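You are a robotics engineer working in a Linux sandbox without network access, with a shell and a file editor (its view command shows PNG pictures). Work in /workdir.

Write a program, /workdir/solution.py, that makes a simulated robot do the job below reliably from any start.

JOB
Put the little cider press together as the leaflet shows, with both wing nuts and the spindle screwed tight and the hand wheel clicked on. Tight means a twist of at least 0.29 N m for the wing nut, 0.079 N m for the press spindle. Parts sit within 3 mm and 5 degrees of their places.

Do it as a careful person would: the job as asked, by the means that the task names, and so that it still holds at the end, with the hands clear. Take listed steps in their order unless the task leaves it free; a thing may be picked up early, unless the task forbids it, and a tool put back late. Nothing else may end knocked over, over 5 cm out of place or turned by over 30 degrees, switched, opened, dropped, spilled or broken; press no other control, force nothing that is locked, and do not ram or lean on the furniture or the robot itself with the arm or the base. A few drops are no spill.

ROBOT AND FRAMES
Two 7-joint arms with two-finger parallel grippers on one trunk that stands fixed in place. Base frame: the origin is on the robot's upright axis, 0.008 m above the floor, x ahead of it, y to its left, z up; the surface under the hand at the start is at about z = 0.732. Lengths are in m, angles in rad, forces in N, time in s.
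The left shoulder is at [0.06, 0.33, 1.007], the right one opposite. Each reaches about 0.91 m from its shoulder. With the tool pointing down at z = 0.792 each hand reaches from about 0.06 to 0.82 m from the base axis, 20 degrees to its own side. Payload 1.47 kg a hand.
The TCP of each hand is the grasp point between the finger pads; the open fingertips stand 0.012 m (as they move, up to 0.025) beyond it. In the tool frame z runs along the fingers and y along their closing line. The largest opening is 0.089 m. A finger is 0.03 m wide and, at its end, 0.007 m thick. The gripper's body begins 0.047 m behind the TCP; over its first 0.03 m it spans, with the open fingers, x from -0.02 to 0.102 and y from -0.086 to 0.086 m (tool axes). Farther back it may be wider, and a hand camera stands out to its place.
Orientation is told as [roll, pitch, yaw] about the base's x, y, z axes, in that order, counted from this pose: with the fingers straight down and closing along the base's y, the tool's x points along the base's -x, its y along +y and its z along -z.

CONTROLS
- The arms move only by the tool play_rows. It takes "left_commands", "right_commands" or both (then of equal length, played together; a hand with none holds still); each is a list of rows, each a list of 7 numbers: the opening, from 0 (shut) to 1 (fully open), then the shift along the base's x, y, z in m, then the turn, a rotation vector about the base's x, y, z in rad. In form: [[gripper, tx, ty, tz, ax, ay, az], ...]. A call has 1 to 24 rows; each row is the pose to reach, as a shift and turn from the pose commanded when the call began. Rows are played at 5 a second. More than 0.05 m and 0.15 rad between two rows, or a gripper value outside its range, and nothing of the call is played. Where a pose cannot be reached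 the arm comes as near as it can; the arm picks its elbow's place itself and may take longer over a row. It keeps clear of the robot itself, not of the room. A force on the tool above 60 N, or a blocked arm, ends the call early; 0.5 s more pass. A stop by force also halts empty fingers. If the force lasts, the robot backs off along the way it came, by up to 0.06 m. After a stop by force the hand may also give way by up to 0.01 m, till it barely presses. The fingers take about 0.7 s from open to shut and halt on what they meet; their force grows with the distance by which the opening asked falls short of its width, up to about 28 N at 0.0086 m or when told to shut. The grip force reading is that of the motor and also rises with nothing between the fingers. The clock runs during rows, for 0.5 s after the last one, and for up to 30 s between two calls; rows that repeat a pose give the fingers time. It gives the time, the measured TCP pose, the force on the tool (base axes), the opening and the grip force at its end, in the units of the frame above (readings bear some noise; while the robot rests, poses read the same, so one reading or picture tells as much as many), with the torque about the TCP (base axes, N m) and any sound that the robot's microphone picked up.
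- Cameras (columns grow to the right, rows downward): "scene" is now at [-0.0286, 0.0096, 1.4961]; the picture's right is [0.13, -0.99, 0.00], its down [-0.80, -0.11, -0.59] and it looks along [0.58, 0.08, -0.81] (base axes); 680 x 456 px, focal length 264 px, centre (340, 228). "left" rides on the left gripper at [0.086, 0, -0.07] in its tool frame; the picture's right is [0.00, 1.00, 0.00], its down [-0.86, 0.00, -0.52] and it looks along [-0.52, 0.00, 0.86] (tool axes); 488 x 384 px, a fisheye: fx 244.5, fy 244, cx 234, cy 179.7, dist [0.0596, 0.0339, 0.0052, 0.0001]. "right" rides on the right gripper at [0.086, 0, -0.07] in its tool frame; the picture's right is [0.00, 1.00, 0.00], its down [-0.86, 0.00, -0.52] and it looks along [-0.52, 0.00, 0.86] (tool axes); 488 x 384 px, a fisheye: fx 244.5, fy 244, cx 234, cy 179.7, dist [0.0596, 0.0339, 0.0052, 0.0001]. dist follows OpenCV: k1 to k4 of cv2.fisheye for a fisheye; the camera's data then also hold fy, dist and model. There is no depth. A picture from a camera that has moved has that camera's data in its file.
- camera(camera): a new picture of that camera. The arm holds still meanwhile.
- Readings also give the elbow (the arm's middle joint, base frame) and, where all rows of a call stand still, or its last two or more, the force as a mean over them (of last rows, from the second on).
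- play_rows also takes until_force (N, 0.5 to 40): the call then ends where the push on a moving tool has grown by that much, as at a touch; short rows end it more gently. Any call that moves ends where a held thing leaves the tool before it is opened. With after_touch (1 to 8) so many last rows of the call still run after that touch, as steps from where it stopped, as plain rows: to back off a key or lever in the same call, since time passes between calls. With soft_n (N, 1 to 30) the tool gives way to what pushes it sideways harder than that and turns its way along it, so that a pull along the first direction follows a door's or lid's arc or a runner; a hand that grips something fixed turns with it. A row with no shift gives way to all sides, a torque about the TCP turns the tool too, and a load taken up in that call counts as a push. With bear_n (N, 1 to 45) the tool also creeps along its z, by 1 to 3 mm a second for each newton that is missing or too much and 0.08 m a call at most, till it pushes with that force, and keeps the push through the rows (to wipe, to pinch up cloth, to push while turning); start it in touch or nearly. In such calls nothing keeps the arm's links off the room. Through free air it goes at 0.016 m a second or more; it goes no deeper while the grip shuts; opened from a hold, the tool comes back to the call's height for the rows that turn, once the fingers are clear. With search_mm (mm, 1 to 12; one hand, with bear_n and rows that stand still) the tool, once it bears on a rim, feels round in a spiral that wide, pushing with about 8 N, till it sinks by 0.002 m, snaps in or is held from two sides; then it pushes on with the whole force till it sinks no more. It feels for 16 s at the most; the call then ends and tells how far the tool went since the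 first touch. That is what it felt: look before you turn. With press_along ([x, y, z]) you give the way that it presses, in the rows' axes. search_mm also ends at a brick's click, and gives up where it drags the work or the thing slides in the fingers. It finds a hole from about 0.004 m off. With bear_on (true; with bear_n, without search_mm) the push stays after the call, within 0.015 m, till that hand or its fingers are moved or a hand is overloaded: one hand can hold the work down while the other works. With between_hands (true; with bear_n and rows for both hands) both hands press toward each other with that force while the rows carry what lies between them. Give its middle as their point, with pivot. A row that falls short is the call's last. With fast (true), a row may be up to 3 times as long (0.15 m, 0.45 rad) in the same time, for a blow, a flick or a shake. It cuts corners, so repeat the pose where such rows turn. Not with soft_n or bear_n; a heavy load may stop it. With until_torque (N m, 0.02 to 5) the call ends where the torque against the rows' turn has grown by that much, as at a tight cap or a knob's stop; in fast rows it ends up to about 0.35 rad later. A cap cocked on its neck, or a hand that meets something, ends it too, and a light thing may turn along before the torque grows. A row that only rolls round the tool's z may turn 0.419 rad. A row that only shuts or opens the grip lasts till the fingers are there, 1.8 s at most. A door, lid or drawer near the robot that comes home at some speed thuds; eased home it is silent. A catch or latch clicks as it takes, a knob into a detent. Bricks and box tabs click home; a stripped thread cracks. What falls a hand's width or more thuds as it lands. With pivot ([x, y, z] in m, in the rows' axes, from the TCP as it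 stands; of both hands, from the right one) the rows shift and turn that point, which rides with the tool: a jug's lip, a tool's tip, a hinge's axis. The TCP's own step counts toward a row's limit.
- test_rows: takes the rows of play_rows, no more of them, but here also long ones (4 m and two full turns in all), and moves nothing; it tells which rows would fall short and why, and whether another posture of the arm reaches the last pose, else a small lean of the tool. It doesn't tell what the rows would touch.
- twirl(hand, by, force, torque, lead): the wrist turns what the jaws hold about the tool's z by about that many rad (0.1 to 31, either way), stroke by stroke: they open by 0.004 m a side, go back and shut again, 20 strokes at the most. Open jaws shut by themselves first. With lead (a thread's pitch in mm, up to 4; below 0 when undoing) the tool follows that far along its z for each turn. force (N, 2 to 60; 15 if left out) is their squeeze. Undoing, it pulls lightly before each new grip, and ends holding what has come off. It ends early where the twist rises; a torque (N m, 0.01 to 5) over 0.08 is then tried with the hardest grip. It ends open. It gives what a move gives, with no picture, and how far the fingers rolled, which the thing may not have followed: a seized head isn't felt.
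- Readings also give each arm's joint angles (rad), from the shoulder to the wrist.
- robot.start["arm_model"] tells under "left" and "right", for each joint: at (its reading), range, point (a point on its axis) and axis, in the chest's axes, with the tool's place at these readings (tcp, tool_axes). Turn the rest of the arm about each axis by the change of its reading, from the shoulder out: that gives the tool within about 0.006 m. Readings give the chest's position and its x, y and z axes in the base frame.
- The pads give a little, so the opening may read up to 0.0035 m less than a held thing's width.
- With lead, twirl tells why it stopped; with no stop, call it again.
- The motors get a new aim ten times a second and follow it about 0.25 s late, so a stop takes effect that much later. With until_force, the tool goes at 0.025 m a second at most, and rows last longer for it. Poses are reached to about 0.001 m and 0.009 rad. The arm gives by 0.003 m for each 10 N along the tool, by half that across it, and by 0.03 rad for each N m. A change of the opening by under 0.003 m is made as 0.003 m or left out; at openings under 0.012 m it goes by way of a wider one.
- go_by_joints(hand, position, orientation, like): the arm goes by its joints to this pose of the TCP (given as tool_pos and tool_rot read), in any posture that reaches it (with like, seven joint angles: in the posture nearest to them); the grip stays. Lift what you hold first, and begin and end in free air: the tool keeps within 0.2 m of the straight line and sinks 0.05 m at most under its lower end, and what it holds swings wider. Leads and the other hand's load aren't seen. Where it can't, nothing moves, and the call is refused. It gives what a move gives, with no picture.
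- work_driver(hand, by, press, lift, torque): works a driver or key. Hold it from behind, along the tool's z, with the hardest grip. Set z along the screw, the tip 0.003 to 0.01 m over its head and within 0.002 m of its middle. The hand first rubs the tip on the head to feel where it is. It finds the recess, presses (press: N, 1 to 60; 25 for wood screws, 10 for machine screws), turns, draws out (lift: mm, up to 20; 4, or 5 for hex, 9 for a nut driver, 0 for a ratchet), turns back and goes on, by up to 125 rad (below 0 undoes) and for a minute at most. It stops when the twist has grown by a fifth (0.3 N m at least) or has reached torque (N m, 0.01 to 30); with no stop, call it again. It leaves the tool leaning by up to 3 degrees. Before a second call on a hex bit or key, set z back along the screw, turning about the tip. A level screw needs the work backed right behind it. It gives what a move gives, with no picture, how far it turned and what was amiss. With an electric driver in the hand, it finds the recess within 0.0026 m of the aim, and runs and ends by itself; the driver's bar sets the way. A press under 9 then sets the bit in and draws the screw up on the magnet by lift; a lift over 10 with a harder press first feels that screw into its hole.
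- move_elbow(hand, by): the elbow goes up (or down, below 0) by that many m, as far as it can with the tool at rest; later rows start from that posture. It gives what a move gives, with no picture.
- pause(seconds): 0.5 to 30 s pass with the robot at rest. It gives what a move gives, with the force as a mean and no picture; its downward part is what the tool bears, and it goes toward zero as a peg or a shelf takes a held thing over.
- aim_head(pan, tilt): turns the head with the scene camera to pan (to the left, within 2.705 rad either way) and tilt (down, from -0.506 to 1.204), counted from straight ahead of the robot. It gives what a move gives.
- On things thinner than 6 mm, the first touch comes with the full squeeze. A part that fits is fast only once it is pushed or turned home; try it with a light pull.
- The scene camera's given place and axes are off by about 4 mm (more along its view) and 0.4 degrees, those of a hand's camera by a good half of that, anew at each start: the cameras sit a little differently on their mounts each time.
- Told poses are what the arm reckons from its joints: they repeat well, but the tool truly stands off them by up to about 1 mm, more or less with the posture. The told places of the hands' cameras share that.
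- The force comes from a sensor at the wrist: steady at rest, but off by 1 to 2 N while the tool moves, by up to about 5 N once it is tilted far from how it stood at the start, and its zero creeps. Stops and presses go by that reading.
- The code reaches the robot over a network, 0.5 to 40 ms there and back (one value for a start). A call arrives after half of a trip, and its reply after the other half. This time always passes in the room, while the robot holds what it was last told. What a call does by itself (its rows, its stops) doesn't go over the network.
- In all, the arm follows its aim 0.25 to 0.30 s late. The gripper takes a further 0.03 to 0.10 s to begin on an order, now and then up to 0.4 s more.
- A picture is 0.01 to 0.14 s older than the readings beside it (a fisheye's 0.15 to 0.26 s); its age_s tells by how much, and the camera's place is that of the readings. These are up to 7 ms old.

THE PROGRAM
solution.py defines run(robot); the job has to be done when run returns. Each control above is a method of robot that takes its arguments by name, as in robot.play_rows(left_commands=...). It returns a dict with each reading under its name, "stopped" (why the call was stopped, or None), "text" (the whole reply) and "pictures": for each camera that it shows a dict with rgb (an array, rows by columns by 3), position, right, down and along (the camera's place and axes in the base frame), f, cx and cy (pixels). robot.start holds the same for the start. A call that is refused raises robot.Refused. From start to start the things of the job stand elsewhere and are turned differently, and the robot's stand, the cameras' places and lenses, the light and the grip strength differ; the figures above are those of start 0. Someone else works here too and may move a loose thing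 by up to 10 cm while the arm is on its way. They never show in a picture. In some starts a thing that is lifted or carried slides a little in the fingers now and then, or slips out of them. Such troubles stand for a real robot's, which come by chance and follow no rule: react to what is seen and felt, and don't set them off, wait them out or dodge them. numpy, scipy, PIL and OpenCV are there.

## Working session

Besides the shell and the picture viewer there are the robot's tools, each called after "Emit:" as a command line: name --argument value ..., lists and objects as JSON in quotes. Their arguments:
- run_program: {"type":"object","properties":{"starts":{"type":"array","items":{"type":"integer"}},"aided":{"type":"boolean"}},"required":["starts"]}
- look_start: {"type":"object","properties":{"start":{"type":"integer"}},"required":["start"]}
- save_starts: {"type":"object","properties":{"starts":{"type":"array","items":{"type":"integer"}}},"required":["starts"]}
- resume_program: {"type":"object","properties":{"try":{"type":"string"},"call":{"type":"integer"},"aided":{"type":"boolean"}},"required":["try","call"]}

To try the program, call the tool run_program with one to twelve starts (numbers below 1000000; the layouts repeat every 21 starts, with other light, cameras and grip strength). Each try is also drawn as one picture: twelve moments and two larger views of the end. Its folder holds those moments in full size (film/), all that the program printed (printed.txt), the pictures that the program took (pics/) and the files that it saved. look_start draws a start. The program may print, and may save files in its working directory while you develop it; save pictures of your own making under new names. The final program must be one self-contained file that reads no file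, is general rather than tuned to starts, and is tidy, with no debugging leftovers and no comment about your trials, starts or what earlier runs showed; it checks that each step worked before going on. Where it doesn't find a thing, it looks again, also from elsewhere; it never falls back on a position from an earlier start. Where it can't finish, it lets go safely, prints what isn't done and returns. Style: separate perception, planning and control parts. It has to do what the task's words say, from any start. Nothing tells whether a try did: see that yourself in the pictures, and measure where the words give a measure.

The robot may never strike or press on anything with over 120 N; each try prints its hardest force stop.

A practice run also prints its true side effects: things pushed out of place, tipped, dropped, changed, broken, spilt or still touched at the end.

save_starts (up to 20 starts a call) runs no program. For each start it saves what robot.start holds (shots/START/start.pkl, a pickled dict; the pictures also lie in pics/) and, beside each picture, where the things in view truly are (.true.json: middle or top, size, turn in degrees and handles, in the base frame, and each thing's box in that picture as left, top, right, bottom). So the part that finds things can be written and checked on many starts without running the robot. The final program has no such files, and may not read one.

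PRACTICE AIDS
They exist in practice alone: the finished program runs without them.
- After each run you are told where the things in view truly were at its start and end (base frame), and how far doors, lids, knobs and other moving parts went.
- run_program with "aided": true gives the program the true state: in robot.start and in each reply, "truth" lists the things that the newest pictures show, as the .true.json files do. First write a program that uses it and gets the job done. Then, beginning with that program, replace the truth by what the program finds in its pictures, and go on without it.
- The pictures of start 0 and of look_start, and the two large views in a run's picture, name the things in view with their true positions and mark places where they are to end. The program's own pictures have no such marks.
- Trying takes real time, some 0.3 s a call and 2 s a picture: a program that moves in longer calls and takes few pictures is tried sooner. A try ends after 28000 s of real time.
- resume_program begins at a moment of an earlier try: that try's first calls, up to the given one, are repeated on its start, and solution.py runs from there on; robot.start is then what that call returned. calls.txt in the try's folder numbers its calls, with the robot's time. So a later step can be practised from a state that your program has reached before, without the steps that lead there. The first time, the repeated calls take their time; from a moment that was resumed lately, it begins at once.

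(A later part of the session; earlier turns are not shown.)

```bash
cd /workdir && cat src/60*.py src/62*.py src/64*.py
```

```text
# ======================================================================================
# Planning
# ======================================================================================

class Kinematics:
    """Foresees the joint angles of one arm, taking its elbow to stay above the line from shoulder to wrist."""

    def __init__(self, start, side):
        model = start["arm_model"][side]
        chest = pose(start["chest position"], np.array(start["chest axes"]).T)
        self.reference = np.array(model["at"])
        self.limits = np.array(model["range"])
        self.points = carry(chest, model["point"])
        self.axes = unit(np.array(model["axis"]) @ chest[:3, :3].T)
        self.tool = rigid(chest @ pose(model["tcp"], np.array(model["tool_axes"]).T))
        self.shoulder = self.points[0]
        self.roll_sense = np.sign(self.axes[6] @ self.tool[:3, 2])
        self.twists = np.zeros((7, 4, 4))
        self.twists[:, :3, :3] = np.cross(np.eye(3), self.axes[:, None])
        self.twists[:, :3, 3] = np.cross(self.points, self.axes)

    def _forward(self, angles):
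        """Tool poses and joint axes (points and directions) for a list of postures."""
        turned = (angles - self.reference).T[..., None, None]
        links = np.eye(4) + np.sin(turned) * self.twists[:, None] + (1 - np.cos(turned)) * (self.twists @ self.twists)[:, None]
        frames = np.array(list(itertools.accumulate(links, np.matmul)))
        points = np.einsum("jnab,jb->nja", frames[..., :3, :3], self.points) + frames[..., :3, 3].transpose(1, 0, 2)
        return frames[-1] @ self.tool, points, np.einsum("jnab,jb->nja", frames[..., :3, :3], self.axes)

    def postures(self, goals):
        """Joint angles for a list of tool poses, and by how many rad each stays clear of a limit or a stretch."""
        goals = np.asarray(goals)
        wrists = goals[:, :3, 3] - 0.24 * goals[:, :3, 2] - self.shoulder
        angles = np.tile([0.0, 0.1, 0.0, 1.7, 0.0, 1.2, 0.0], (len(goals), 1))
        angles[:, 0] = np.arctan2(wrists[:, 1], wrists[:, 0]) * np.sign(self.axes[0, 2])
        frames, _, axes = self._forward(angles)
        angles[:, 6] = np.arctan2(np.sum(np.cross(frames[:, :3, 0], goals[:, :3, 0]) * axes[:, 6], 1),
                                  np.sum(frames[:, :3, 0] * goals[:, :3, 0], 1))
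        joints = [0, 1, 3, 4, 5, 6]
        for _ in range(16):
            frames, points, axes = self._forward(angles)
            turns = Rotation.from_matrix(goals[:, :3, :3] @ frames[:, :3, :3].transpose(0, 2, 1)).as_rotvec()
            errors = np.hstack([goals[:, :3, 3] - frames[:, :3, 3], 0.3 * turns])
            if np.abs(errors).max() < 1e-4:
                break
            effects = np.concatenate([np.cross(axes, frames[:, None, :3, 3] - points), 0.3 * axes], 2)[:, joints]
            step = np.linalg.solve(effects @ effects.transpose(0, 2, 1) + 1e-4 * np.eye(6),
                                   effects @ errors[..., None])[..., 0]
            angles[:, joints] += step * np.minimum(1, 0.5 / np.maximum(np.abs(step).max(1, keepdims=True), 1e-9))
            angles[:, 3] = np.maximum(angles[:, 3], 0.45)
        angles[:, 6] = wrap(angles[:, 6])
        ease = np.min([(angles - self.limits[:, 0]).min(1) - 0.15, (self.limits[:, 1] - angles).min(1) - 0.15,
                       angles[:, 3] - 0.58, angles[:, 5] - 0.22, 2.1 - np.abs(angles[:, 4])], axis=0)
        return angles, np.where(np.abs(errors).max(1) < 1e-3, ease, -1.0)

    def ease(self, goals):
        return self.postures(goals)[1] if len(goals) else np.zeros(0)

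    def follows(self, path, roll):
        """Tells whether the arm, its last joint now at roll, can run through the poses within its limits."""
        angles, ease = self.postures(path)
        rolls = np.unwrap(angles[:, 6])
        rolls += 2 * PI * round((roll - rolls[0]) / (2 * PI))
        easy = ease > np.clip(ease[0] - 0.02, -0.14, 0)
        begins = np.argmax(easy)
        return bool(begins < 10 and easy[begins:].all() and abs(rolls[-1]) < PI
                    and np.abs(np.diff(angles[begins:, :6], axis=0)).max(initial=0) < 0.8)

    def within_reach(self, path):
        """The poses, each drawn level toward or away from the shoulder as far as the arm needs it."""
        path = np.array(path)
        wrists = (path[:, :3, 3] - 0.24 * path[:, :3, 2] - self.shoulder) * (1, 1, 0)
        inward = unit(wrists) * np.sign(0.45 - np.linalg.norm(wrists, axis=1, keepdims=True))
        hard = np.arange(len(path))
        for step in (0.005, 0.01, 0.015, 0.02, 0.03, 0.04, 0.06):
            hard = hard[self.ease(path[hard]) <= 0]
            path[hard, :3, 3] += inward[hard] * step
        return list(path)


class Relief:
    """A height map of the things on the table, to keep the hand and its load clear of them."""

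    CELL, CORNER, SIZE = 1.5 * MM, np.array([0.1, -0.8]), (660, 1140)
    MARGINS = np.array([0, 1.5, 3, 4.5, 7.5, 12, 18]) * MM

    def __init__(self, table, placed):
        self.table = table
        heights = np.full(self.SIZE, table, np.float32)
        hulls = [carry(frame, hull) for shape, frame in placed for hull in shape.hulls]
        for hull in sorted(hulls, key=lambda points: points[:, 2].max()):
            cells = np.round((hull[:, :2] - self.CORNER) / self.CELL * 16).astype(np.int32)
            cv2.fillConvexPoly(heights, cv2.convexHull(cells[:, ::-1].copy()), float(hull[:, 2].max()), shift=4)
        kernels = itertools.cycle(cv2.getStructuringElement(kind, (3, 3)) for kind in (cv2.MORPH_RECT, cv2.MORPH_CROSS))
        layers = [heights]
        for steps in np.round(np.diff(self.MARGINS) / self.CELL).astype(int):
            for _ in range(steps):
                heights = cv2.dilate(heights, next(kernels))
            layers.append(heights)
        self.layers = np.array(layers).reshape(len(layers), -1)

    def room(self, poses, points, headroom=0.5 * MM):
        """For each pose the sideways gap between its points and all they don't clear; negative on a hit."""
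        poses = np.asarray(poses, np.float32)
        places = points.astype(np.float32) @ poses[:, :3, :3].transpose(0, 2, 1) + poses[:, None, :3, 3]
        cells = np.clip(np.round((places[..., :2] - self.CORNER) / self.CELL).astype(int), 0, np.array(self.SIZE) - 1)
        cells, heights = cells[..., 0] * self.SIZE[1] + cells[..., 1], places[..., 2] - headroom
        which, point = np.nonzero(heights < self.layers[-1][cells])
        passed = np.full(len(poses), len(self.MARGINS))
        np.minimum.at(passed, which, np.sum(heights[which, point] >= self.layers[:, cells[which, point]], axis=0))
        return np.concatenate([[-1.0], self.MARGINS])[passed]


@functools.lru_cache(maxsize=64)
def hand_points(opening):
    """Points all over the hand, in the tool frame; they lie closest on the fingers."""
    points = []
    for index, (low, high) in enumerate(hand_boxes(opening)):
        spacing = 6 * MM if index < 8 else 11 * MM if low[2] > -0.2 else 25 * MM
        axes = [np.linspace(a, b, math.ceil((b - a) / spacing) + 1) for a, b in zip(low, high)]
        grid = np.stack(np.meshgrid(*axes), -1).reshape(-1, 3)
        points.append(grid[np.sum((grid == low) | (grid == high), axis=1) >= 2 - (grid[:, 2] == high[2])])
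    return np.vstack(points)


def straight(start, end, step=0.04, angle=0.13):
    """Poses along the straight way from start to end, without the start itself."""
    twist = difference(start, end)
    count = max(1, math.ceil(max(norm(twist[:3]) / step, norm(twist[3:]) / angle)))
    return [nudged(start, twist * (i + 1) / count) for i in range(count)]


def tilt_and_yaw(frame):
    """Splits a tool's orientation into a level turn vector and the yaw that it has when hanging straight."""
    upright = aligned(frame, -Z)
    return difference(upright, frame)[3:], heading(-upright[:3, 0])


def sweep(start, end, spin):
    """Poses from start to end, without the start, on which the tool yaws by the given angle."""
    (tilt, yaw), (last_tilt, _) = tilt_and_yaw(start), tilt_and_yaw(end)
    way = end[:3, 3] - start[:3, 3]
    count = max(1, math.ceil(max(norm(way) / 0.035, math.hypot(spin, norm(last_tilt - tilt)) / 0.125)))
    return [nudged(tool_pose(start[:3, 3], yaw + spin * t), np.concatenate([way * t, tilt + (last_tilt - tilt) * t]))
            for t in np.arange(1, count + 1) / count]


def halved(path):
    """The poses with one more halfway between each two."""
    return [frame for start, end in zip(path, path[1:]) for frame in (nudged(start, difference(start, end) / 2), end)]


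def above(frame, other):
    """Tells whether two poses differ only in their height."""
    return np.abs(raised(frame, other[2, 3] - frame[2, 3]) - other).max() < 1e-4


def lowest(frame, points):
    return float((points @ frame[2, :3]).min() + frame[2, 3])


CRUISE = 0.13


def plan_route(kinematics, relief, start, roll, goal, points):
    """A way up, across and down from start to goal, on which the points keep clear of everything.

    Where the arm can, it crosses higher than any loose thing stands.
    """
    spin = wrap(tilt_and_yaw(goal)[1] - tilt_and_yaw(start)[1])
    level = max(start[2, 3], goal[2, 3])
    cruise = relief.table + CRUISE + max(frame[2, 3] - lowest(frame, points) for frame in (start, goal))
    heights = [None, *np.arange(level, 1.25, 0.02)]
    lofty = heights if cruise < level else np.arange(cruise, 1.25, 0.02)
    for margin, headroom, choice in ((17 * MM, 18 * MM, lofty), (17 * MM, 18 * MM, heights), (4 * MM, 8 * MM, heights)):
        for height, angle in itertools.product(choice, (spin, spin - math.copysign(2 * PI, spin))):
            first, last = (frame if height is None else raised(frame, height - frame[2, 3]) for frame in (start, goal))
            across = [first] + sweep(first, last, angle)
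            if relief.room(across, points, headroom).min() < margin:
                continue
            corners = [start] + kinematics.within_reach(straight(start, first) + across + straight(last, goal)[:-1]) + [goal]
            path = [frame for a, b in zip(corners, corners[1:]) for frame in straight(a, b, 0.045, 0.14)]
            aside = [frame for frame in halved(path) if not (above(frame, start) or above(frame, goal))]
            if (kinematics.follows([start] + path, roll)
                    and (not aside or relief.room(aside, points, headroom).min() >= margin)):
                return path
    raise Shortfall("no free way leads there")


class Layout:
    """What is known of the table: the pan, the parts mounted on it, and everything else."""

    def __init__(self):
        self.table = 0.742
        self.pan = None
        self.mounted = []
        self.things = []

    def named(self, name):
        return [thing for thing in self.things if thing.name == name]

    def leaning_staves(self):
        return [part for part in self.mounted if part.name == "stave" and part.tilt > 0.038]

    def press(self, without=()):
        """The shape of the pan with all that is mounted on it."""
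        shape = Shape().join(PAN)
        for part in self.mounted:
            if part not in without:
                shape.join(part.shape, part.frame, edges=part.name not in ("nut", "plate"))
        return shape

    def follow_pan(self, views, newcomer=None):
        """Refits the pan in the pictures; a newcomer is the shape and pose of a part that hides some of it."""
        guess, shape = raised(self.pan, self.table - self.pan[2, 3]), self.press()
        if newcomer is not None:
            shape.join(newcomer[0], inverse(guess) @ newcomer[1], edges=False)
        fit = fit_press(views, shape, guess)
        if fit.support < 0.25:
            raise Surprise("the pan is not where it was")
        self.pan = fit.frame

    def follow_staves(self, views):
        """Finds how each mounted stave leans, if the pictures show it."""
        for stave in self.mounted:
            if stave.name == "stave":
                fit = self.fit_in_seat(views, stave, self.pan @ stave.seat.frame)
                if fit.support > 0.3 and fit.count > 50:
                    self.note_mounted(stave, fit.frame)

    def fit_in_seat(self, views, part, home, *others):
        surroundings = Shape().join(self.press([part]), self.pan, edges=False)
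        return fit_seated(views, part.shape, home, surroundings, [*others, *(home @ way for way in part.seat.faults)])

    def note_mounted(self, part, frame):
        """Notes a part as standing in its seat; its height there is better known than pictures tell it."""
        frame = inverse(self.pan) @ (frame if part.name == "stave" else aligned(frame, Z))
        part.frame = raised(frame, part.seat.frame[2, 3] - frame[2, 3])
        if part in self.things:
            self.things.remove(part)
            self.mounted.append(part)

    def placed(self, without=(), press=True):
        placed = [(thing.shape, thing.frame) for thing in self.things if thing not in without and not thing.lost]
        if press and self.pan is not None:
            placed.append((self.press(), self.pan))
        return placed

    def relief(self, without=(), press=True):
        """The height map; while the pan is not found, anything as high as its posts may stand anywhere."""
        return Relief(self.table + (POST_TOP if self.pan is None else 0), self.placed(without, press))

    def around(self, thing):
        """The thing's neighbours, as a shape that may hide a part of it."""
        shape = Shape()
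        for other, frame in self.placed([thing]):
            if norm(frame[:2, 3] - thing.position[:2]) < 0.2:
                shape.join(other, frame, edges=False)
        return shape

    def vacancy(self, without=()):
        """A test whether a thing's middle can be at a point, clear of all that is known and higher than the board."""
        relief = self.relief(without)
        small = [thing.middle for thing in self.things if thing.kind.tint and thing not in without and not thing.lost]
        return lambda point: (relief.room([shift(*point[:2], self.table + 0.012)], np.zeros((1, 3)))[0] >= 0
                              and all(norm(point[:2] - middle[:2]) > 0.015 for middle in small))
```

```bash
cd /workdir && cat src/66*.py src/70*.py
```

```text
class Grasp:
    """A way to take a part: the tool's pose, the width between the pads, and the openings before and after.

    The pads may close further than that width by its slack. Not every grasp serves to mount the part.
    """

    def __init__(self, tool, width, opening, cost=0.0, release=None, slack=4 * MM, mounts=True):
        self.tool, self.width, self.opening, self.cost = tool, width, opening, cost
        self.release, self.slack, self.mounts = release or opening, slack, mounts


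def pinch(point, yaw, lean, width, drop, offset=0.0):
    """The tool pose at which the pads close on the point, their lowest corner drop below it."""
    sin, cos = abs(math.sin(lean)), math.cos(lean)
    inset = min(0.015, 1.5 * drop / (cos + 1.5 * sin))
    depth = (drop - inset * sin) / cos
    return tool_pose(point, yaw, lean) @ shift(np.sign(lean) * (0.015 - inset) + offset, 0, depth - fingertip(width))


AROUND = np.arange(24) * PI / 12


def round_grasps(frame, height, width, drops, leans):
    return [Grasp(frame @ pinch((0, 0, height), yaw, lean, width, drop), width, width + 0.018,
                  abs(lean) + 100 * (drops[0] - drop))
            for yaw in AROUND for lean in leans for drop in drops]


def stave_grasps(frame):
    return [Grasp(frame @ pinch((0, 0, 0.092), yaw, lean, STAVE_THICKNESS, 0.014, offset), STAVE_THICKNESS, 0.024,
                  0.8 * abs(lean) + 30 * abs(offset), release=0.016)
            for yaw in (PI / 2, -PI / 2) for lean in (-0.2, -0.1, 0, 0.1, 0.2, 0.3, 0.4)
            for offset in np.array([-12, -8, -4, -2, 0, 2, 4, 8, 12]) * MM]


def hoop_grasps(frame):
    return [Grasp(frame @ around @ pinch((0.0685, 0, 0.016), yaw, 0, 0.016, 0.008), 0.016, 0.034, release=0.026)
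            for around in turns(12) for yaw in (PI / 2, -PI / 2)]


def beam_grasps(frame):
    return [Grasp(frame @ pinch((0, 0, 0.012), yaw, lean, BEAM_WIDTH, drop), BEAM_WIDTH, opening,
                  2 * abs(lean) + 100 * (0.0105 - drop) + 20 * (0.048 - opening))
            for yaw in (0, PI) for lean in (0, 0.15, 0.3) for drop in (0.0105, 0.007) for opening in (0.048, 0.038)]


LEANS = (-0.45, -0.3, -0.15, 0, 0.15, 0.3, 0.45, 0.6, 0.75, 0.9)


def lying_grasps(point, direction, width, drops, openings, leans=LEANS, **traits):
    """Grasps of a lying part, the fingers closing level and square to the direction."""
    return [Grasp(pinch(point, heading(direction) + side, lean, width, drop, offset), width, opening,
                  0.5 * abs(lean) + 100 * (drops[0] - drop) + 50 * abs(offset) + 40 * (openings[0] - opening), **traits)
            for side in (0, PI) for lean in leans
            for drop in drops for opening in openings for offset in ((0, -8 * MM, 8 * MM) if lean == 0 else (0,))]


def nut_grasps(frame):
    """A lying nut is mounted when held by both wing tips; if one of them is down, the fingers scrape the table.

    Held along its axis, by its whole height or by its hub, it can only be laid elsewhere.
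    """
    dip = abs(frame[2, 0]) * NUT_SPAN / 2
    tips, across = carry(frame, (0, 0, 0.017)) - dip * Z, np.cross(frame[:3, 0], Z)
    drops, leans = ([0.0078, 0.005], LEANS) if dip < 3 * MM else ([0.004, 0.003, 0.002, 0.001], [0])
    middle, hub, span = carry(frame, Z * 0.0116), carry(frame, Z * NUT_HUB / 2) + 0.008 * Z, frame[:3, 0]
    return (lying_grasps(tips, across, NUT_SPAN * norm(span[:2]), drops, [0.06, 0.054], leans)
            + lying_grasps(middle, span, 0.0232, [0.0078, 0.005, 0.002], [0.038, 0.031], slack=0.015, mounts=False)
            + lying_grasps(hub, span, 0.014, [0.012, 0.0045, 0.003], [0.026, 0.02], [0], mounts=False))


def grasps(thing):
    """All ways to take a part; some only serve to lay it elsewhere."""
    frame = thing.frame
    if thing.name == "plate":
        return round_grasps(frame, 0.014, 0.016, [0.007], [0, 0.25])
    if thing.name == "ram":
        return round_grasps(frame, 0.105, 0.025, [0.018], [0, 0.2, 0.4])
    if thing.name == "wheel":
        return round_grasps(frame, 0.011, 2 * WHEEL_RADIUS, [0.0095, 0.006], [0, 0.25, 0.5, 0.7])
    if thing.name == "spindle":
        return lying_grasps(carry(frame, (0, 0, 0.008)), frame[:3, 2], 0.0288, [0.0125, 0.009, 0.004], [0.046, 0.038])
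    return {"stave": stave_grasps, "hoop": hoop_grasps, "beam": beam_grasps, "nut": nut_grasps}[thing.name](frame)


HOVER, APPROACH = 0.04, 0.012


def load_points(opening, shape=None, hold=None):
    """Points all over the hand and what it holds, in the tool frame."""
    points = hand_points(round(opening, 3))
    return points if shape is None else np.vstack([points, carry(hold, np.vstack([shape.points, *shape.hulls]))])


def grasp_room(relief, tools, openings):
    """The gap that the hand leaves at each tool pose, with the opening that belongs to it."""
    room = np.zeros(len(tools))
    for opening in set(openings):
        chosen = np.array(openings) == opening
        room[chosen] = relief.room(np.array(tools)[chosen], load_points(opening), -0.4 * MM)
    return room


def rate(room, ease):
    """How good a tool pose is that leaves the given gap and lets the arm work with the given ease."""
    return np.where((room >= 0) & (ease > 0), 1.5 * np.sqrt(np.clip(room / 0.0075, 0, 1)) + 2 * np.minimum(ease, 0.45), -99)


class Transfer:
    """A plan to take a part with a grasp and to bring it to a place."""

    def __init__(self, thing, grasp, place, score):
        self.thing, self.grasp, self.place, self.score = thing, grasp, place, score


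def rate_grasps(layout, kinematics, thing, options):
    tools = [grasp.tool for grasp in options]
    room = np.minimum(grasp_room(layout.relief(), tools, [grasp.opening for grasp in options]),
                      grasp_room(layout.relief([thing]), tools, [grasp.width for grasp in options]))
    ease = np.minimum(kinematics.ease(tools), kinematics.ease([raised(tool, HOVER + 0.02) for tool in tools]))
    return rate(room, ease) - [grasp.cost for grasp in options]


def rate_places(relief, kinematics, tools, openings, depth):
    """Rates tool poses at which a part is let go; the camera should look down on the work."""
    tools, openings = np.array(tools), np.array(openings)
    ease, room = kinematics.ease(tools), np.full(len(tools), -1.0)
    ease[ease > 0] = np.minimum(ease[ease > 0], kinematics.ease([raised(tool, depth + 0.03) for tool in tools[ease > 0]]))
    room[ease > 0] = grasp_room(relief, tools[ease > 0], list(openings[ease > 0]))
    return rate(room, ease) + 1.5 * np.minimum(tools[:, 2, 0] - tools[:, 2, 2], 1.0)


def plan_transfer(layout, kinematics, thing, places, depth, to_mount=True):
    """The best way for an arm to bring the part to one of the places, lowering it by depth, or None."""
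    options = grasps(thing)
    scores = rate_grasps(layout, kinematics, thing, options)
    numbers = [i for i in np.argsort(-scores) if scores[i] > -9 and (options[i].mounts or not to_mount)]
    pairs = list(itertools.product(numbers[:70], places))
    if not pairs:
        return None
    relief, to_part = layout.relief([thing]), inverse(thing.frame)
    tools = [place @ to_part @ options[i].tool for i, place in pairs]
    totals = rate_places(relief, kinematics, tools, [options[i].release for i, _ in pairs], depth)
    totals += [scores[i] for i, _ in pairs]
    for best in np.argsort(-totals)[:12]:
        number, place = pairs[best]
        if totals[best] < -9:
            break
        start, goal = raised(options[number].tool, HOVER), raised(tools[best], depth + APPROACH)
        points = load_points(options[number].width, thing.shape, inverse(options[number].tool) @ thing.frame)
        try:
            plan_route(kinematics, relief, start, kinematics.postures([start])[0][0, 6], goal, points)
        except Trouble:
            continue
        return Transfer(thing, options[number], place, totals[best])
    return None


def plan_turning(kinematics, home, thread):
    """The best upright tool pose for screwing a part down to its home, and its score."""
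    centre = home[:3, 3] + Z * (thread.height + fingertip(0.024))
    tools = [tool_pose(centre, heading((home @ around)[:3, 0])) for around in turns(thread.count)]
    angles, ease = kinematics.postures(tools)
    scores = np.where(ease > 0, np.minimum(ease, 0.5) - 0.1 * np.abs(kinematics.roll_sense * angles[:, 6] + 1.9), -99)
    return tools[int(np.argmax(scores))], scores.max()


def plan_righting(layout, kinematics, stave):
    """A loose grasp around a stave's top, and around the hoop if that is on, which stands the stave up; or None."""
    hooped = any(part.name == "hoop" for part in layout.mounted)
    middle, width, opening = (0.0027, 0.0175, 0.038) if hooped else (0, 0.012, 0.034)
    options = list(itertools.product((PI / 2, -PI / 2), np.arange(-0.4, 0.55, 0.05), (0, -3 * MM, 3 * MM)))
    tools = [layout.pan @ stave.seat.frame @ pinch((middle, 0, 0.094), yaw, lean, width, 0.01, offset)
             for yaw, lean, offset in options]
    scores = rate_places(layout.relief(), kinematics, tools, [opening] * len(tools), 0.01)
    best = int(np.argmax(scores - [2 * abs(lean) + 100 * abs(offset) for _, lean, offset in options]))
    return Grasp(tools[best], width, opening) if scores[best] > -9 else None


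def footprint(shape, frame):
    """The convex outline of a shape from above."""
    return cv2.convexHull(carry(frame, np.vstack(shape.hulls))[:, :2].astype(np.float32))


def gap(outline, other):
    """The distance between two convex outlines; zero if they overlap."""
    if cv2.intersectConvexConvex(outline, other)[0] > 0:
        return 0.0
    return min(abs(cv2.pointPolygonTest(a, tuple(map(float, corner)), True))
               for a, b in ((outline, other), (other, outline)) for corner in b[:, 0])


def neighbours(layout, thing):
    """The loose parts close to the thing, the closest first."""
    outline = footprint(thing.shape, thing.frame)
    gaps = {other: gap(outline, footprint(other.shape, other.frame))
            for other in layout.things if other.name in PARTS and other is not thing and not other.lost}
    return [other for other in sorted(gaps, key=gaps.get) if gaps[other] < 0.06]


def spare_places(layout, thing, side, keep_clear=()):
    """Free places near an arm where the part can lie, clear of the given outlines as well."""
    sign = 1 if side == "left" else -1
    outlines = [footprint(*item) for item in layout.placed([thing])] + list(keep_clear)
    spots = [shift(x, sign * y, layout.table) for x in np.arange(0.33, 0.7, 0.03) for y in np.arange(0.12, 0.56, 0.03)]
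    spots.sort(key=lambda spot: norm(spot[:2, 3] - (0.47, sign * 0.33)))
    places = []
    for border in (0.05, 0.03, 0.012):
        for spot, around in itertools.product(spots, turns(8)):
            place = spot @ around @ thing.kind.rest
            outline = footprint(thing.shape, place)
            (near, right), (_, left) = outline[:, 0].min(0), outline[:, 0].max(0)
            if near > 0.28 and right > -0.48 and left < 0.64 and all(gap(outline, other) > border for other in outlines):
                places.append(place)
            if len(places) >= 24:
                return places
    return places


def viewpoints(layout, kinematics, now, target, distance, count, variety=0.5):
    """Tool poses from which the hand's camera sees the target well, each from another side."""
    sight = carry(turn(Y, -0.42), Z * distance) + (0.086, 0, -0.07)
    options = np.array([tool_pose(target, yaw, lean) @ pose(-sight - Z * extra)
                        for yaw in AROUND for lean in (0.0, 0.2, 0.4, 0.6, 0.8) for extra in (0, 0.04, 0.08, 0.14)])
    eyes = options[:, :3, :3] @ (0.086, 0, -0.07) + options[:, :3, 3] - target
    room = layout.relief().room(options, load_points(FULL_OPENING), 0.025)
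    scores = rate(room - 0.015, kinematics.ease(options)) + 2 * unit(eyes)[:, 2]
    scores += 0.3 * options[:, :3, 1] @ now[:3, 1] - 3 * np.linalg.norm(eyes, axis=1) / distance
    chosen = []
    while len(chosen) < count and scores.max() > -50:
        best = int(np.argmax(scores))
        chosen.append(options[best])
        scores -= 1.5 * np.exp(-np.sum((unit(eyes) - unit(eyes[best])) ** 2, 1) / 0.45 ** 2)
        scores -= variety * np.exp(-np.sum((options[:, :3, 1] - options[best, :3, 1]) ** 2, 1))
    return chosen


def plan_pan_place(layout, shoulders):
    """Where to draw the pan so that both arms reach all of it; also its track and the parts that lie in it."""
    now, shape = layout.pan, layout.press()
    outlines = [(thing, footprint(thing.shape, thing.frame)) for thing in layout.things]
    here, best = footprint(shape, now), None
    spots = [now[:2, 3], *itertools.product(np.arange(0.44, 0.6, 0.015), np.arange(-0.075, 0.1, 0.015))]
    for spot in spots:
        place = pose((*spot, now[2, 3]), now[:3, :3])
        way = norm(place[:3, 3] - now[:3, 3])
        track = cv2.convexHull(np.vstack([here, footprint(shape, place)]))
        leaving = cv2.convexHull(np.vstack([footprint(shape, moved(now, (place - now)[:3, 3] * 0.2)), footprint(shape, place)]))
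        posts = carry(place, [(-POST_OFFSET, 0, 0), (POST_OFFSET, 0, 0)])[:, :2]
        blockers = [thing for thing, outline in outlines
                    if way > 0 and gap(leaving, outline) < min(0.012, gap(here, outline) + MM)
                    or thing.name in PARTS and np.linalg.norm(posts - thing.position[:2], axis=1).min() < 0.1]
        stretch = max(norm(place[:2, 3] - shoulder[:2]) for shoulder in shoulders)
        cost = (12 * max(0.0, stretch - 0.56) + way + 0.25 * (way > 0)
                + sum(0.6 if thing.name in PARTS else 20 for thing in blockers))
        if best is None or cost < best[0]:
            best = cost, place, track, blockers
    return best[1:]


def plan_drag(layout, kinematics, place):
    """The first and last tool pose for drawing the pan by its ring with shut fingers, and a score."""
    start, end = layout.pan[:3, 3], place[:3, 3]
    ahead = unit(end - start)
    angles = list(itertools.product(AROUND, (0.0, 0.2)))
    firsts = [pinch(start + 0.02 * ahead + Z * RING_TOP, yaw, lean, 0, 0.013) for yaw, lean in angles]
    lasts = [moved(first, end - start + 0.022 * ahead) for first in firsts]
    room = np.minimum(layout.relief().room(firsts, load_points(0)), layout.relief(press=False).room(lasts, load_points(0)))
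    ease = np.min([kinematics.ease(tools) for tools in (firsts, lasts, [raised(tool, 0.12) for tool in firsts])], axis=0)
    scores = rate(room, ease) + [abs(bearing(yaw) @ ahead) - 2 * lean for yaw, lean in angles]
    for best in np.argsort(-scores)[:12]:
        if scores[best] > -9 and kinematics.follows(straight(firsts[best], lasts[best]), kinematics.postures([firsts[best]])[0][0, 6]):
            return scores[best], firsts[best], lasts[best]
    return -99, None, None


# ======================================================================================
# Control
# ======================================================================================

ROLL_LIMIT = 2.95


class Arm:
    """One arm with its hand and camera."""

    def __init__(self, robot, side, readings):
        self.robot, self.side, self.readings = robot, side, readings
        self.kinematics = Kinematics(robot.start, side)
        self.asked = self.opening
        self.correction = np.eye(4)
        self.settled = False
        self.sounds = ""

    def _reading(self, name):
        return self.readings[f"{self.side}_{name}"]

    @property
    def pose(self):
        axes = Rotation.from_euler("xyz", self._reading("tool_rot")).as_matrix() @ np.diag([-1.0, 1.0, -1.0])
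        return pose(self._reading("tool_pos"), axes)

    @property
    def opening(self):
        return self._reading("grip_width")

    @property
    def joints(self):
        return np.array(self._reading("joint angles"))

    @property
    def roll(self):
        return self.joints[6]

    @property
    def roll_left(self):
        """How far the tool can still turn clockwise, as seen from behind."""
        return ROLL_LIMIT - self.kinematics.roll_sense * self.roll

    @property
    def force(self):
        return np.array(self._reading("wrist_force"))

    @property
    def torque(self):
        return np.array(self._reading("torque"))

    def call(self, control, **arguments):
        try:
            reply = getattr(self.robot, control)(**arguments)
        except self.robot.Refused as refusal:
            raise Trouble(f"{control} was refused: {refusal}") from refusal
        self.readings.update({name: value for name, value in reply.items() if name != "pictures"})
        self.sounds += str(reply.get("heard", ""))
        return reply

    def play(self, poses, **options):
        """Runs through the poses and returns the last reply; a stop ends the run early."""
        grip = float(np.clip(self.asked / FULL_OPENING, 0, 1))
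        reference = self.pose
        for first in range(0, len(poses), 24):
            chunk = poses[first:first + 24]
            rows = [[grip, *map(float, difference(reference, goal))] for goal in chunk]
            reply = self.call("play_rows", **{f"{self.side}_commands": rows}, **options)
            reference = chunk[-1]
            if reply["stopped"]:
                break
        self.settled = len(poses) > 1 and np.allclose(poses[-1], poses[-2]) and not reply["stopped"]
        return reply

    def move(self, goal, step=0.04, angle=0.13, **options):
        return self.play(straight(self.pose, goal, step, angle), **options)

    def twist(self, angle, sink=0.0, hold=0, **options):
        """Turns the tool clockwise about the upright while it sinks, then holds it for so many rows."""
        count = math.ceil(abs(angle) / 0.148)
        poses = [nudged(self.pose, np.array([0, 0, -sink, 0, 0, -angle]) * (i + 1) / count) for i in range(count)]
        return self.play(poses + poses[-1:] * hold, **options)

    def rest(self, rows=2, **options):
        return self.play([self.pose] * rows, **options)

    def grip(self, opening):
        """Asks for an opening, waits for the fingers and returns the opening that they reached."""
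        self.asked = opening
        self.rest(4)
        return self.opening

    def settle_at(self, goal, point=(0, 0, 0), tolerance=0.4 * MM):
        """Closes in on the goal until the given point of the tool is there as exactly as the arm allows."""
        for _ in range(3):
            miss = carry(goal, point) - carry(self.pose, point)
            if norm(miss * (1, 1, 0.5)) < tolerance and norm(difference(self.pose, goal)[3:]) < 0.012:
                break
            self.play(straight(self.pose, goal, 0.02) + [goal])

    def ease_off(self, unloaded):
        """Gives way to whatever pushes the tool sideways beyond the unloaded reading."""
        for _ in range(3):
            push = (self.force - unloaded) * (1, 1, 0)
            if norm(push) > 1.5:
                self.play([moved(self.pose, 0.3 * MM * unit(push) + 0.15 * MM * push)] * 3)

    def raise_elbow(self):
        """Swings the elbow back up, in steps so small that the tool hardly leaves its place."""
        for _ in range(5):
            change = wrap(self.kinematics.postures([self.pose])[0][0] - self.joints)
            posture = self.joints + change * 0.6 / max(0.6, abs(change[2]))
            if abs(change[2]) < 0.2 or abs(posture[6]) > ROLL_LIMIT:
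                break
            self.call("go_by_joints", hand=self.side, position=self._reading("tool_pos"),
                      orientation=self._reading("tool_rot"), like=posture.tolist())

    def look(self):
        if not self.settled:
            self.rest(2)
        picture = self.call("camera", camera=self.side)["pictures"][self.side]
        return View(picture, self.correction, self.pose, self.opening)
```

```bash
cd /workdir && cat src/72*.py src/78*.py
```

```text
class Hand(Arm):
    """An arm that knows the table, and what it holds."""

    def __init__(self, robot, side, readings, layout):
        super().__init__(robot, side, readings)
        self.layout = layout
        self.load = None
        self.grasp = None
        self.held_width = 0.0
        sign = 1 if side == "left" else -1
        self.parking = tool_pose((0.33, sign * 0.56, 1.06), PI + sign * 0.7)
        self.junction = tool_pose((0.42, sign * 0.3, 1.1), PI)

    def points(self):
        if self.load is None:
            return load_points(self.asked)
        return load_points(self.grasp.width, self.load.shape, self.load.frame)

    def play(self, poses, **options):
        reply = super().play(poses, **options)
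        if self.load is not None and (self.opening < self.held_width / 2 or "left the tool" in str(reply["stopped"])):
            thing, self.load = self.load, None
            thing.frame, thing.lost = self.pose @ thing.frame, True
            self.layout.things.append(thing)
            raise Trouble(f"the {thing.name} has slipped out of the fingers")
        return reply

    def is_near(self, goal):
        twist = difference(self.pose, goal)
        return norm(twist[:3]) < 5 * MM and norm(twist[3:]) < 0.04

    def height_over(self, goal):
        return self.pose[2, 3] - goal[2, 3]

    def route(self, goal):
        """A free way to the goal, if need be by way of the junction."""
        plan = functools.partial(plan_route, self.kinematics, self.layout.relief(), points=self.points())
        try:
            return plan(self.pose, self.roll, goal)
        except Shortfall:
            roll = self.kinematics.postures([self.junction])[0][0, 6]
            return plan(self.pose, self.roll, self.junction) + plan(self.junction, roll, goal)

    def follow(self, path, **options):
        """Runs through poses that should be free."""
        reply = self.play(path, **options)
        if reply["stopped"]:
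            raise Surprise(f"the {self.side} arm was stopped: {reply['stopped']}")

    def travel(self, goal, opening=None):
        """Goes to the goal clear of everything, feeling its way once it is down among the loose things."""
        if opening is not None:
            self.asked = min(self.asked, opening)
        points, lofty = self.points(), self.layout.table + CRUISE - 0.02
        if abs(self.joints[2]) > 0.45:
            path = self.route(goal)
            for index in np.nonzero(self.layout.relief().room(path, points, 0.035) > 17 * MM)[0]:
                if lowest(path[index], points) > lofty:
                    self.follow(path[:index + 1] + [path[index]])
                    self.raise_elbow()
                    break
        for _ in range(3):
            path = self.route(goal)
            brisk = list(path)
            while len(brisk) > 1 and above(brisk[-2], goal) and lowest(brisk[-1], points) < lofty:
                brisk.pop()
            self.follow(brisk + brisk[-1:])
            if len(brisk) < len(path) and self.is_near(brisk[-1]):
                self.follow(straight(self.pose, goal, 0.02), until_force=7)
            if self.is_near(goal):
                break
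        else:
            raise Shortfall(f"the {self.side} arm falls short")
        if opening is not None and opening > self.asked:
            self.grip(opening)

    def rise(self, height, step=0.02):
        self.play(straight(self.pose, raised(self.pose, height), step) + [raised(self.pose, height)])

    def lower(self, goal, force, beyond=0.0, step=2.5 * MM):
        """Feels its way down to the goal, or so far beyond it, and returns how far above the goal it stopped."""
        self.move(raised(goal, -beyond), step, until_force=force)
        return self.height_over(goal)

    def park(self):
        if not self.is_near(self.parking):
            self.travel(self.parking)

    def look_at(self, target, distance, count, variety=0.5):
        """Pictures of the target from several sides."""
        views = []
        for goal in viewpoints(self.layout, self.kinematics, self.pose, target, distance, count + 2, variety):
            if len(views) < count:
                with contextlib.suppress(Shortfall):
                    self.travel(goal, None if self.load else FULL_OPENING)
                    views.append(self.look())
        if not views:
            raise Trouble(f"the {self.side} camera finds no place to look from")
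        return views

    def can_reach(self, goal):
        try:
            return bool(self.route(goal))
        except Shortfall:
            return False

    def pick(self, thing, grasp):
        """Takes the thing, after a last look from right above."""
        self.travel(raised(grasp.tool, HOVER), grasp.opening)
        thing.doubtful = True
        shape = thing.shape.amid(thing.frame, self.layout.around(thing))
        fit = fit_resting([self.look()], thing.kind, thing.frame, 1.5 * MM, (6, 4, 3, 2, 1.5), shape)
        if fit.support < 0.25:
            raise Trouble(f"the {thing.name} is not where it was")
        goal = level_change(thing.frame, fit.frame) @ grasp.tool
        thing.frame = fit.frame
        self.settle_at(raised(goal, HOVER - 0.012), tolerance=0.8 * MM)
        if self.lower(goal, 5) > 2 * MM:
            raise Surprise(f"the fingers met something on their way to the {thing.name}")
        self.settle_at(goal, tolerance=0.9 * MM)
        if not -grasp.slack < self.grip(0) - grasp.width < 4 * MM:
            self.grip(grasp.opening)
            raise Trouble(f"the fingers did not get hold of the {thing.name}")
        self.layout.things.remove(thing)
        thing.frame = inverse(self.pose) @ thing.frame
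        self.load, self.grasp, self.held_width = thing, grasp, self.opening
        self.rise(HOVER - 0.01)

    def release(self):
        """Lets go of the load, rises clear of it and returns it at the pose where it was left."""
        thing, self.load = self.load, None
        thing.frame = self.pose @ thing.frame
        self.layout.things.append(thing)
        self.grip(self.grasp.release)
        self.rise(HOVER)
        return thing

    def check_hold(self):
        """Looks how the load now sits in the fingers, and returns the picture."""
        view = self.look()
        fit = fit_held(view, self.load.shape, self.load.frame)
        if fit.support > 0.25:
            self.load.frame = fit.frame
        return view

    def set_down(self, place):
        self.travel(raised(place @ inverse(self.load.frame), 0.02))
        self.check_hold()
        self.lower(place @ inverse(self.load.frame), 3, 8 * MM)
        self.release()

    def insert(self, seat, place):
        """Guides the load into its seat; place is the pose on the pan at which it is to be let go."""
        layout, enough = self.layout, min(seat.depth / 2, 7.5 * MM)
        self.travel(raised(layout.pan @ place @ inverse(self.load.frame), seat.depth + APPROACH))
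        for attempt in range(4):
            view = self.check_hold()
            layout.follow_pan([view], (self.load.shape, view.tool @ self.load.frame))
            goal = layout.pan @ place @ inverse(self.load.frame)
            self.settle_at(raised(goal, seat.depth + 4 * MM), self.load.position)
            unloaded = self.force
            entered = self.feel_in(goal, max(enough, seat.depth - 8.5 * MM))
            if self.height_over(goal) > enough and (entered or attempt > 1):
                self.rest(8, bear_n=10, search_mm=4, press_along=[0, 0, -1])
            if -4.5 * MM - seat.fall < self.height_over(goal) <= enough:
                if seat.fall:
                    self.rise(1.5 * MM)
                return self.ease_off(unloaded)
            self.rise(seat.depth + APPROACH - self.height_over(goal), 0.01)
        raise Trouble(f"the {self.load.name} does not go in")

    def feel_in(self, goal, rim):
        """Lowers the tool toward the goal and tells whether it got below the rim, a height over the goal.

        Where the load catches, it is lifted a little and tried again close beside that spot.
        """
        unloaded = self.force
        self.lower(goal, 5, 8 * MM, 1.5 * MM)
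        pushed = heading(self.force - unloaded)
        for sixth in (0, 1, -1, 2, -2, 3):
            if self.height_over(goal) > rim:
                aim = moved(goal, 1.3 * MM * bearing(pushed + sixth * PI / 3))
                self.settle_at(raised(aim, self.height_over(goal) + 3 * MM), self.load.position)
                self.lower(aim, 5, 8 * MM, 1.5 * MM)
        return self.height_over(goal) <= rim

    def drag_pan(self, first, last, place):
        """Draws the pan to the place with shut fingers inside its ring, from the first tool pose to the last."""
        self.travel(first, 0)
        self.move(last, 0.005, bear_n=3)
        self.layout.pan = moved(place, (self.pose - last)[:3, 3] * (1, 1, 0))
        self.move(moved(self.pose, 0.02 * unit(first[:3, 3] - last[:3, 3]) + 0.004 * Z), 0.01)

    def enclose(self, grasp):
        """Closes the fingers to the grasp's width for a moment."""
        self.travel(raised(grasp.tool, HOVER - 0.012), grasp.opening)
        if self.lower(grasp.tool, 3) < 2 * MM:
            self.settle_at(grasp.tool)
            for opening in (grasp.width + 0.012, grasp.width + 0.005, grasp.width, grasp.width + 0.008):
                self.grip(opening)
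        self.rise(HOVER)

    def screw_tight(self, part, tool):
        """Screws the part, which stands under the tool pose, home by half turns until it is tight."""
        thread = THREADS[part.name]
        if self.lower(tool, 4) > 2 * MM:
            raise Trouble(f"the fingers do not get down around the {part.name}")
        self.settle_at(tool)
        for _ in range(24):
            if self.roll_left < 1.5:
                self.wind_back(tool[:3, 3])
            zero = self.torque[2]
            self.grip(thread.gap)
            reply = self.twist(min(PI, self.roll_left - 1.0), MM, until_torque=thread.onset)
            tight = bool(reply["stopped"]) and self.tighten(thread, zero)
            self.grip(thread.opening)
            if tight:
                return self.rise(HOVER)
            self.wind_back(tool[:3, 3])
        raise Trouble(f"the {part.name} does not get tight")

    def tighten(self, thread, zero):
        """Grips firmly, turns on in small steps and tells whether the part then takes the thread's full twist."""
        if thread.lag:
            self.twist(-thread.lag, hold=1)
            self.grip(0)
        twists, spare = [], thread.spare
        while len(twists) < 40 and self.roll_left > 0.03:
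            self.twist(0.024, hold=2)
            twists.append(self.torque[2] - zero)
            steady = sum(twists[-4:]) / 4
            if steady >= thread.twist or spare < thread.spare:
                spare -= 1
            if spare < 0 or twists[-1] > thread.twist + 0.3:
                return True
            if len(twists) >= 10 and steady < thread.onset / 2:
                break
        return False

    def wind_back(self, centre):
        """Turns the open hand back by half a turn, if the wrist has the room for it."""
        yaw, angle = tilt_and_yaw(self.pose)[1], PI * (self.roll_left + PI < 2 * ROLL_LIMIT)
        self.play([tool_pose(centre, yaw + angle * min(i / 11, 1)) for i in range(1, 13)], fast=True)

    def has_clicked(self):
        return "snap" in self.sounds or "click" in self.sounds

    def press_on(self, top, forces):
        """Presses down on a point with shut fingers, harder and harder until a click is heard."""
        tools = [tool_pose(top + Z * fingertip(0), yaw) for yaw in AROUND]
        scores = rate_places(self.layout.relief(), self.kinematics, [raised(tool, 0.01) for tool in tools], [0] * len(tools), 0)
        tool = tools[int(np.argmax(scores - [norm(difference(self.pose, tool)[3:]) for tool in tools]))]
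        self.travel(raised(tool, 0.02), 0)
        self.lower(tool, 3, 0.01)
        self.sounds = ""
        for force in forces:
            if not self.has_clicked():
                self.rest(8, bear_n=force)
        self.rise(HOVER)


SURVEY = {"right": [(0.45, -0.36, 0.0), (0.68, -0.33, 0.0), (0.64, -0.1, 0.3), (0.42, -0.08, 0.3)],
          "left": [(0.45, 0.5, 0.0), (0.66, 0.36, 0.0), (0.45, 0.25, 0.0)]}


class Crew:
    """Both hands, one of them at work at a time, and the ways in which they look for things."""

    def __init__(self, robot):
        self.layout, readings = Layout(), dict(robot.start)
        self.hands = {side: Hand(robot, side, readings, self.layout) for side in ("left", "right")}
        self.working = self.hands["right"]

    def hand(self, side):
        """The hand of that side, with the other one out of its way."""
        self.hands["left" if side == "right" else "right"].park()
        self.working = self.hands[side]
        return self.working

    def sides_for(self, position):
        return ("left", "right") if position[1] > 0 else ("right", "left")

    def look_at(self, target, distance, count):
        return self.hand(self.sides_for(target)[0]).look_at(target, distance, count)

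    def overview(self):
        """Looks the whole table over; at first this also shows roughly how the cameras sit."""
        views = []
        for side, stations in SURVEY.items():
            hand, own = self.hand(side), []
            for goal in filter(hand.can_reach, (tool_pose((x, y, 1.02), PI + yaw, 0.54) for x, y, yaw in stations)):
                hand.travel(goal, FULL_OPENING)
                own.append(hand.look())
            correction = calibrate(own)[0] if own and self.layout.pan is None else np.eye(4)
            hand.correction = hand.correction @ correction
            views += [view.with_camera(view.frame @ correction) for view in own]
        return Overview(views, (0.18, -0.62), (1.0, 0.8), 2 * MM)

    def survey(self):
        """Finds everything on the table for the first time."""
        layout, overview = self.layout, self.overview()
        fit = find_pan(overview)
        if fit.support < 0.4:
            raise Trouble("the pan is not to be seen")
        layout.pan, layout.table = fit.frame, fit.frame[2, 3]
        layout.things = [Thing(KINDS["leaflet"], find_leaflet(overview, layout.pan))]
        for name in ("rack", "board", "hoop", "ram", "plate", "beam", "wheel", "spindle", "nut", "nut"):
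            frame = search(overview, KINDS[name], layout.table, layout.vacancy())[0].frame
            layout.things.append(Thing(KINDS[name], frame, RACK if name == "rack" else None))
            if name == "rack":
                layout.things += [Thing(KINDS["stave"], frame @ pocket) for pocket in POCKETS]

    def take_stock(self):
        """Looks the table over again and follows whatever has moved."""
        layout, overview = self.layout, self.overview()
        layout.pan = find_press(overview, layout.press(), layout.pan).frame
        for thing in layout.things:
            if thing.name in PARTS + ("board",) and not thing.lost:
                views, shape = best_views(overview.views, thing.position), thing.shape.amid(thing.frame, layout.around(thing))
                if fit_resting(views, thing.kind, thing.frame, shape=shape).support < 0.28:
                    thing.frame = search(overview, thing.kind, layout.table, layout.vacancy([thing]))[0].frame
                    thing.doubtful = True

    def inspect(self, thing):
        """Looks at a thing from close by and tells whether it is there."""
        layout = self.layout
        views = self.look_at(thing.middle, 0.19 if thing.kind.tint else 0.26, 2)
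        fit = fit_closely(views, thing.kind, thing.frame, layout.table, layout.around(thing))
        thing.lost = fit.support < 0.3
        if not thing.lost:
            thing.frame, thing.doubtful = fit.frame, False
        return not thing.lost

    def locate(self, thing):
        """Makes sure of where a thing is. If it is gone, searches around its place and then all over the table."""
        if not thing.lost and (not thing.doubtful or self.inspect(thing)):
            return
        layout, last = self.layout, thing.frame
        centre = np.array([*last[:2, 3], layout.table])
        for everywhere in (False, True):
            overview = self.overview() if everywhere else Overview(
                self.look_at(centre, 0.3, 3), centre[:2] - 0.18, centre[:2] + 0.18, 2 * MM)
            for fit in search(overview, thing.kind, layout.table, layout.vacancy([thing]))[:2]:
                thing.frame, thing.lost = fit.frame, False
                if fit.support > 0.22 and self.inspect(thing):
                    return
                thing.frame, thing.lost = last, True
        raise Trouble(f"the {thing.name} is not to be found")

    def gauge(self):
        """Finds exactly how both cameras sit and where the bare pan stands."""
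        layout = self.layout
        for side in ("right", "left"):
            hand = self.hand(side)
            views = hand.look_at(layout.pan[:3, 3] + Z * RING_TOP, 0.25, 4, 3)
            rough = fit_pose(views, PAN, layout.pan, [8 * MM, 8 * MM, MM, 0, 0, 0.06], (14, 10, 6, 4, 3)).frame
            correction = calibrate(views, rough)[0]
            views = [view.with_camera(view.frame @ correction) for view in views]
            fit = fit_pose(views, PAN, rough, [2 * MM, 2 * MM, 2 * MM, 0, 0, 0.02], (4, 3, 2, 1.5))
            if fit.support < 0.45:
                raise Surprise("the pan is not where it should be")
            hand.correction = hand.correction @ correction
            layout.pan, layout.table = fit.frame, fit.frame[2, 3]
```

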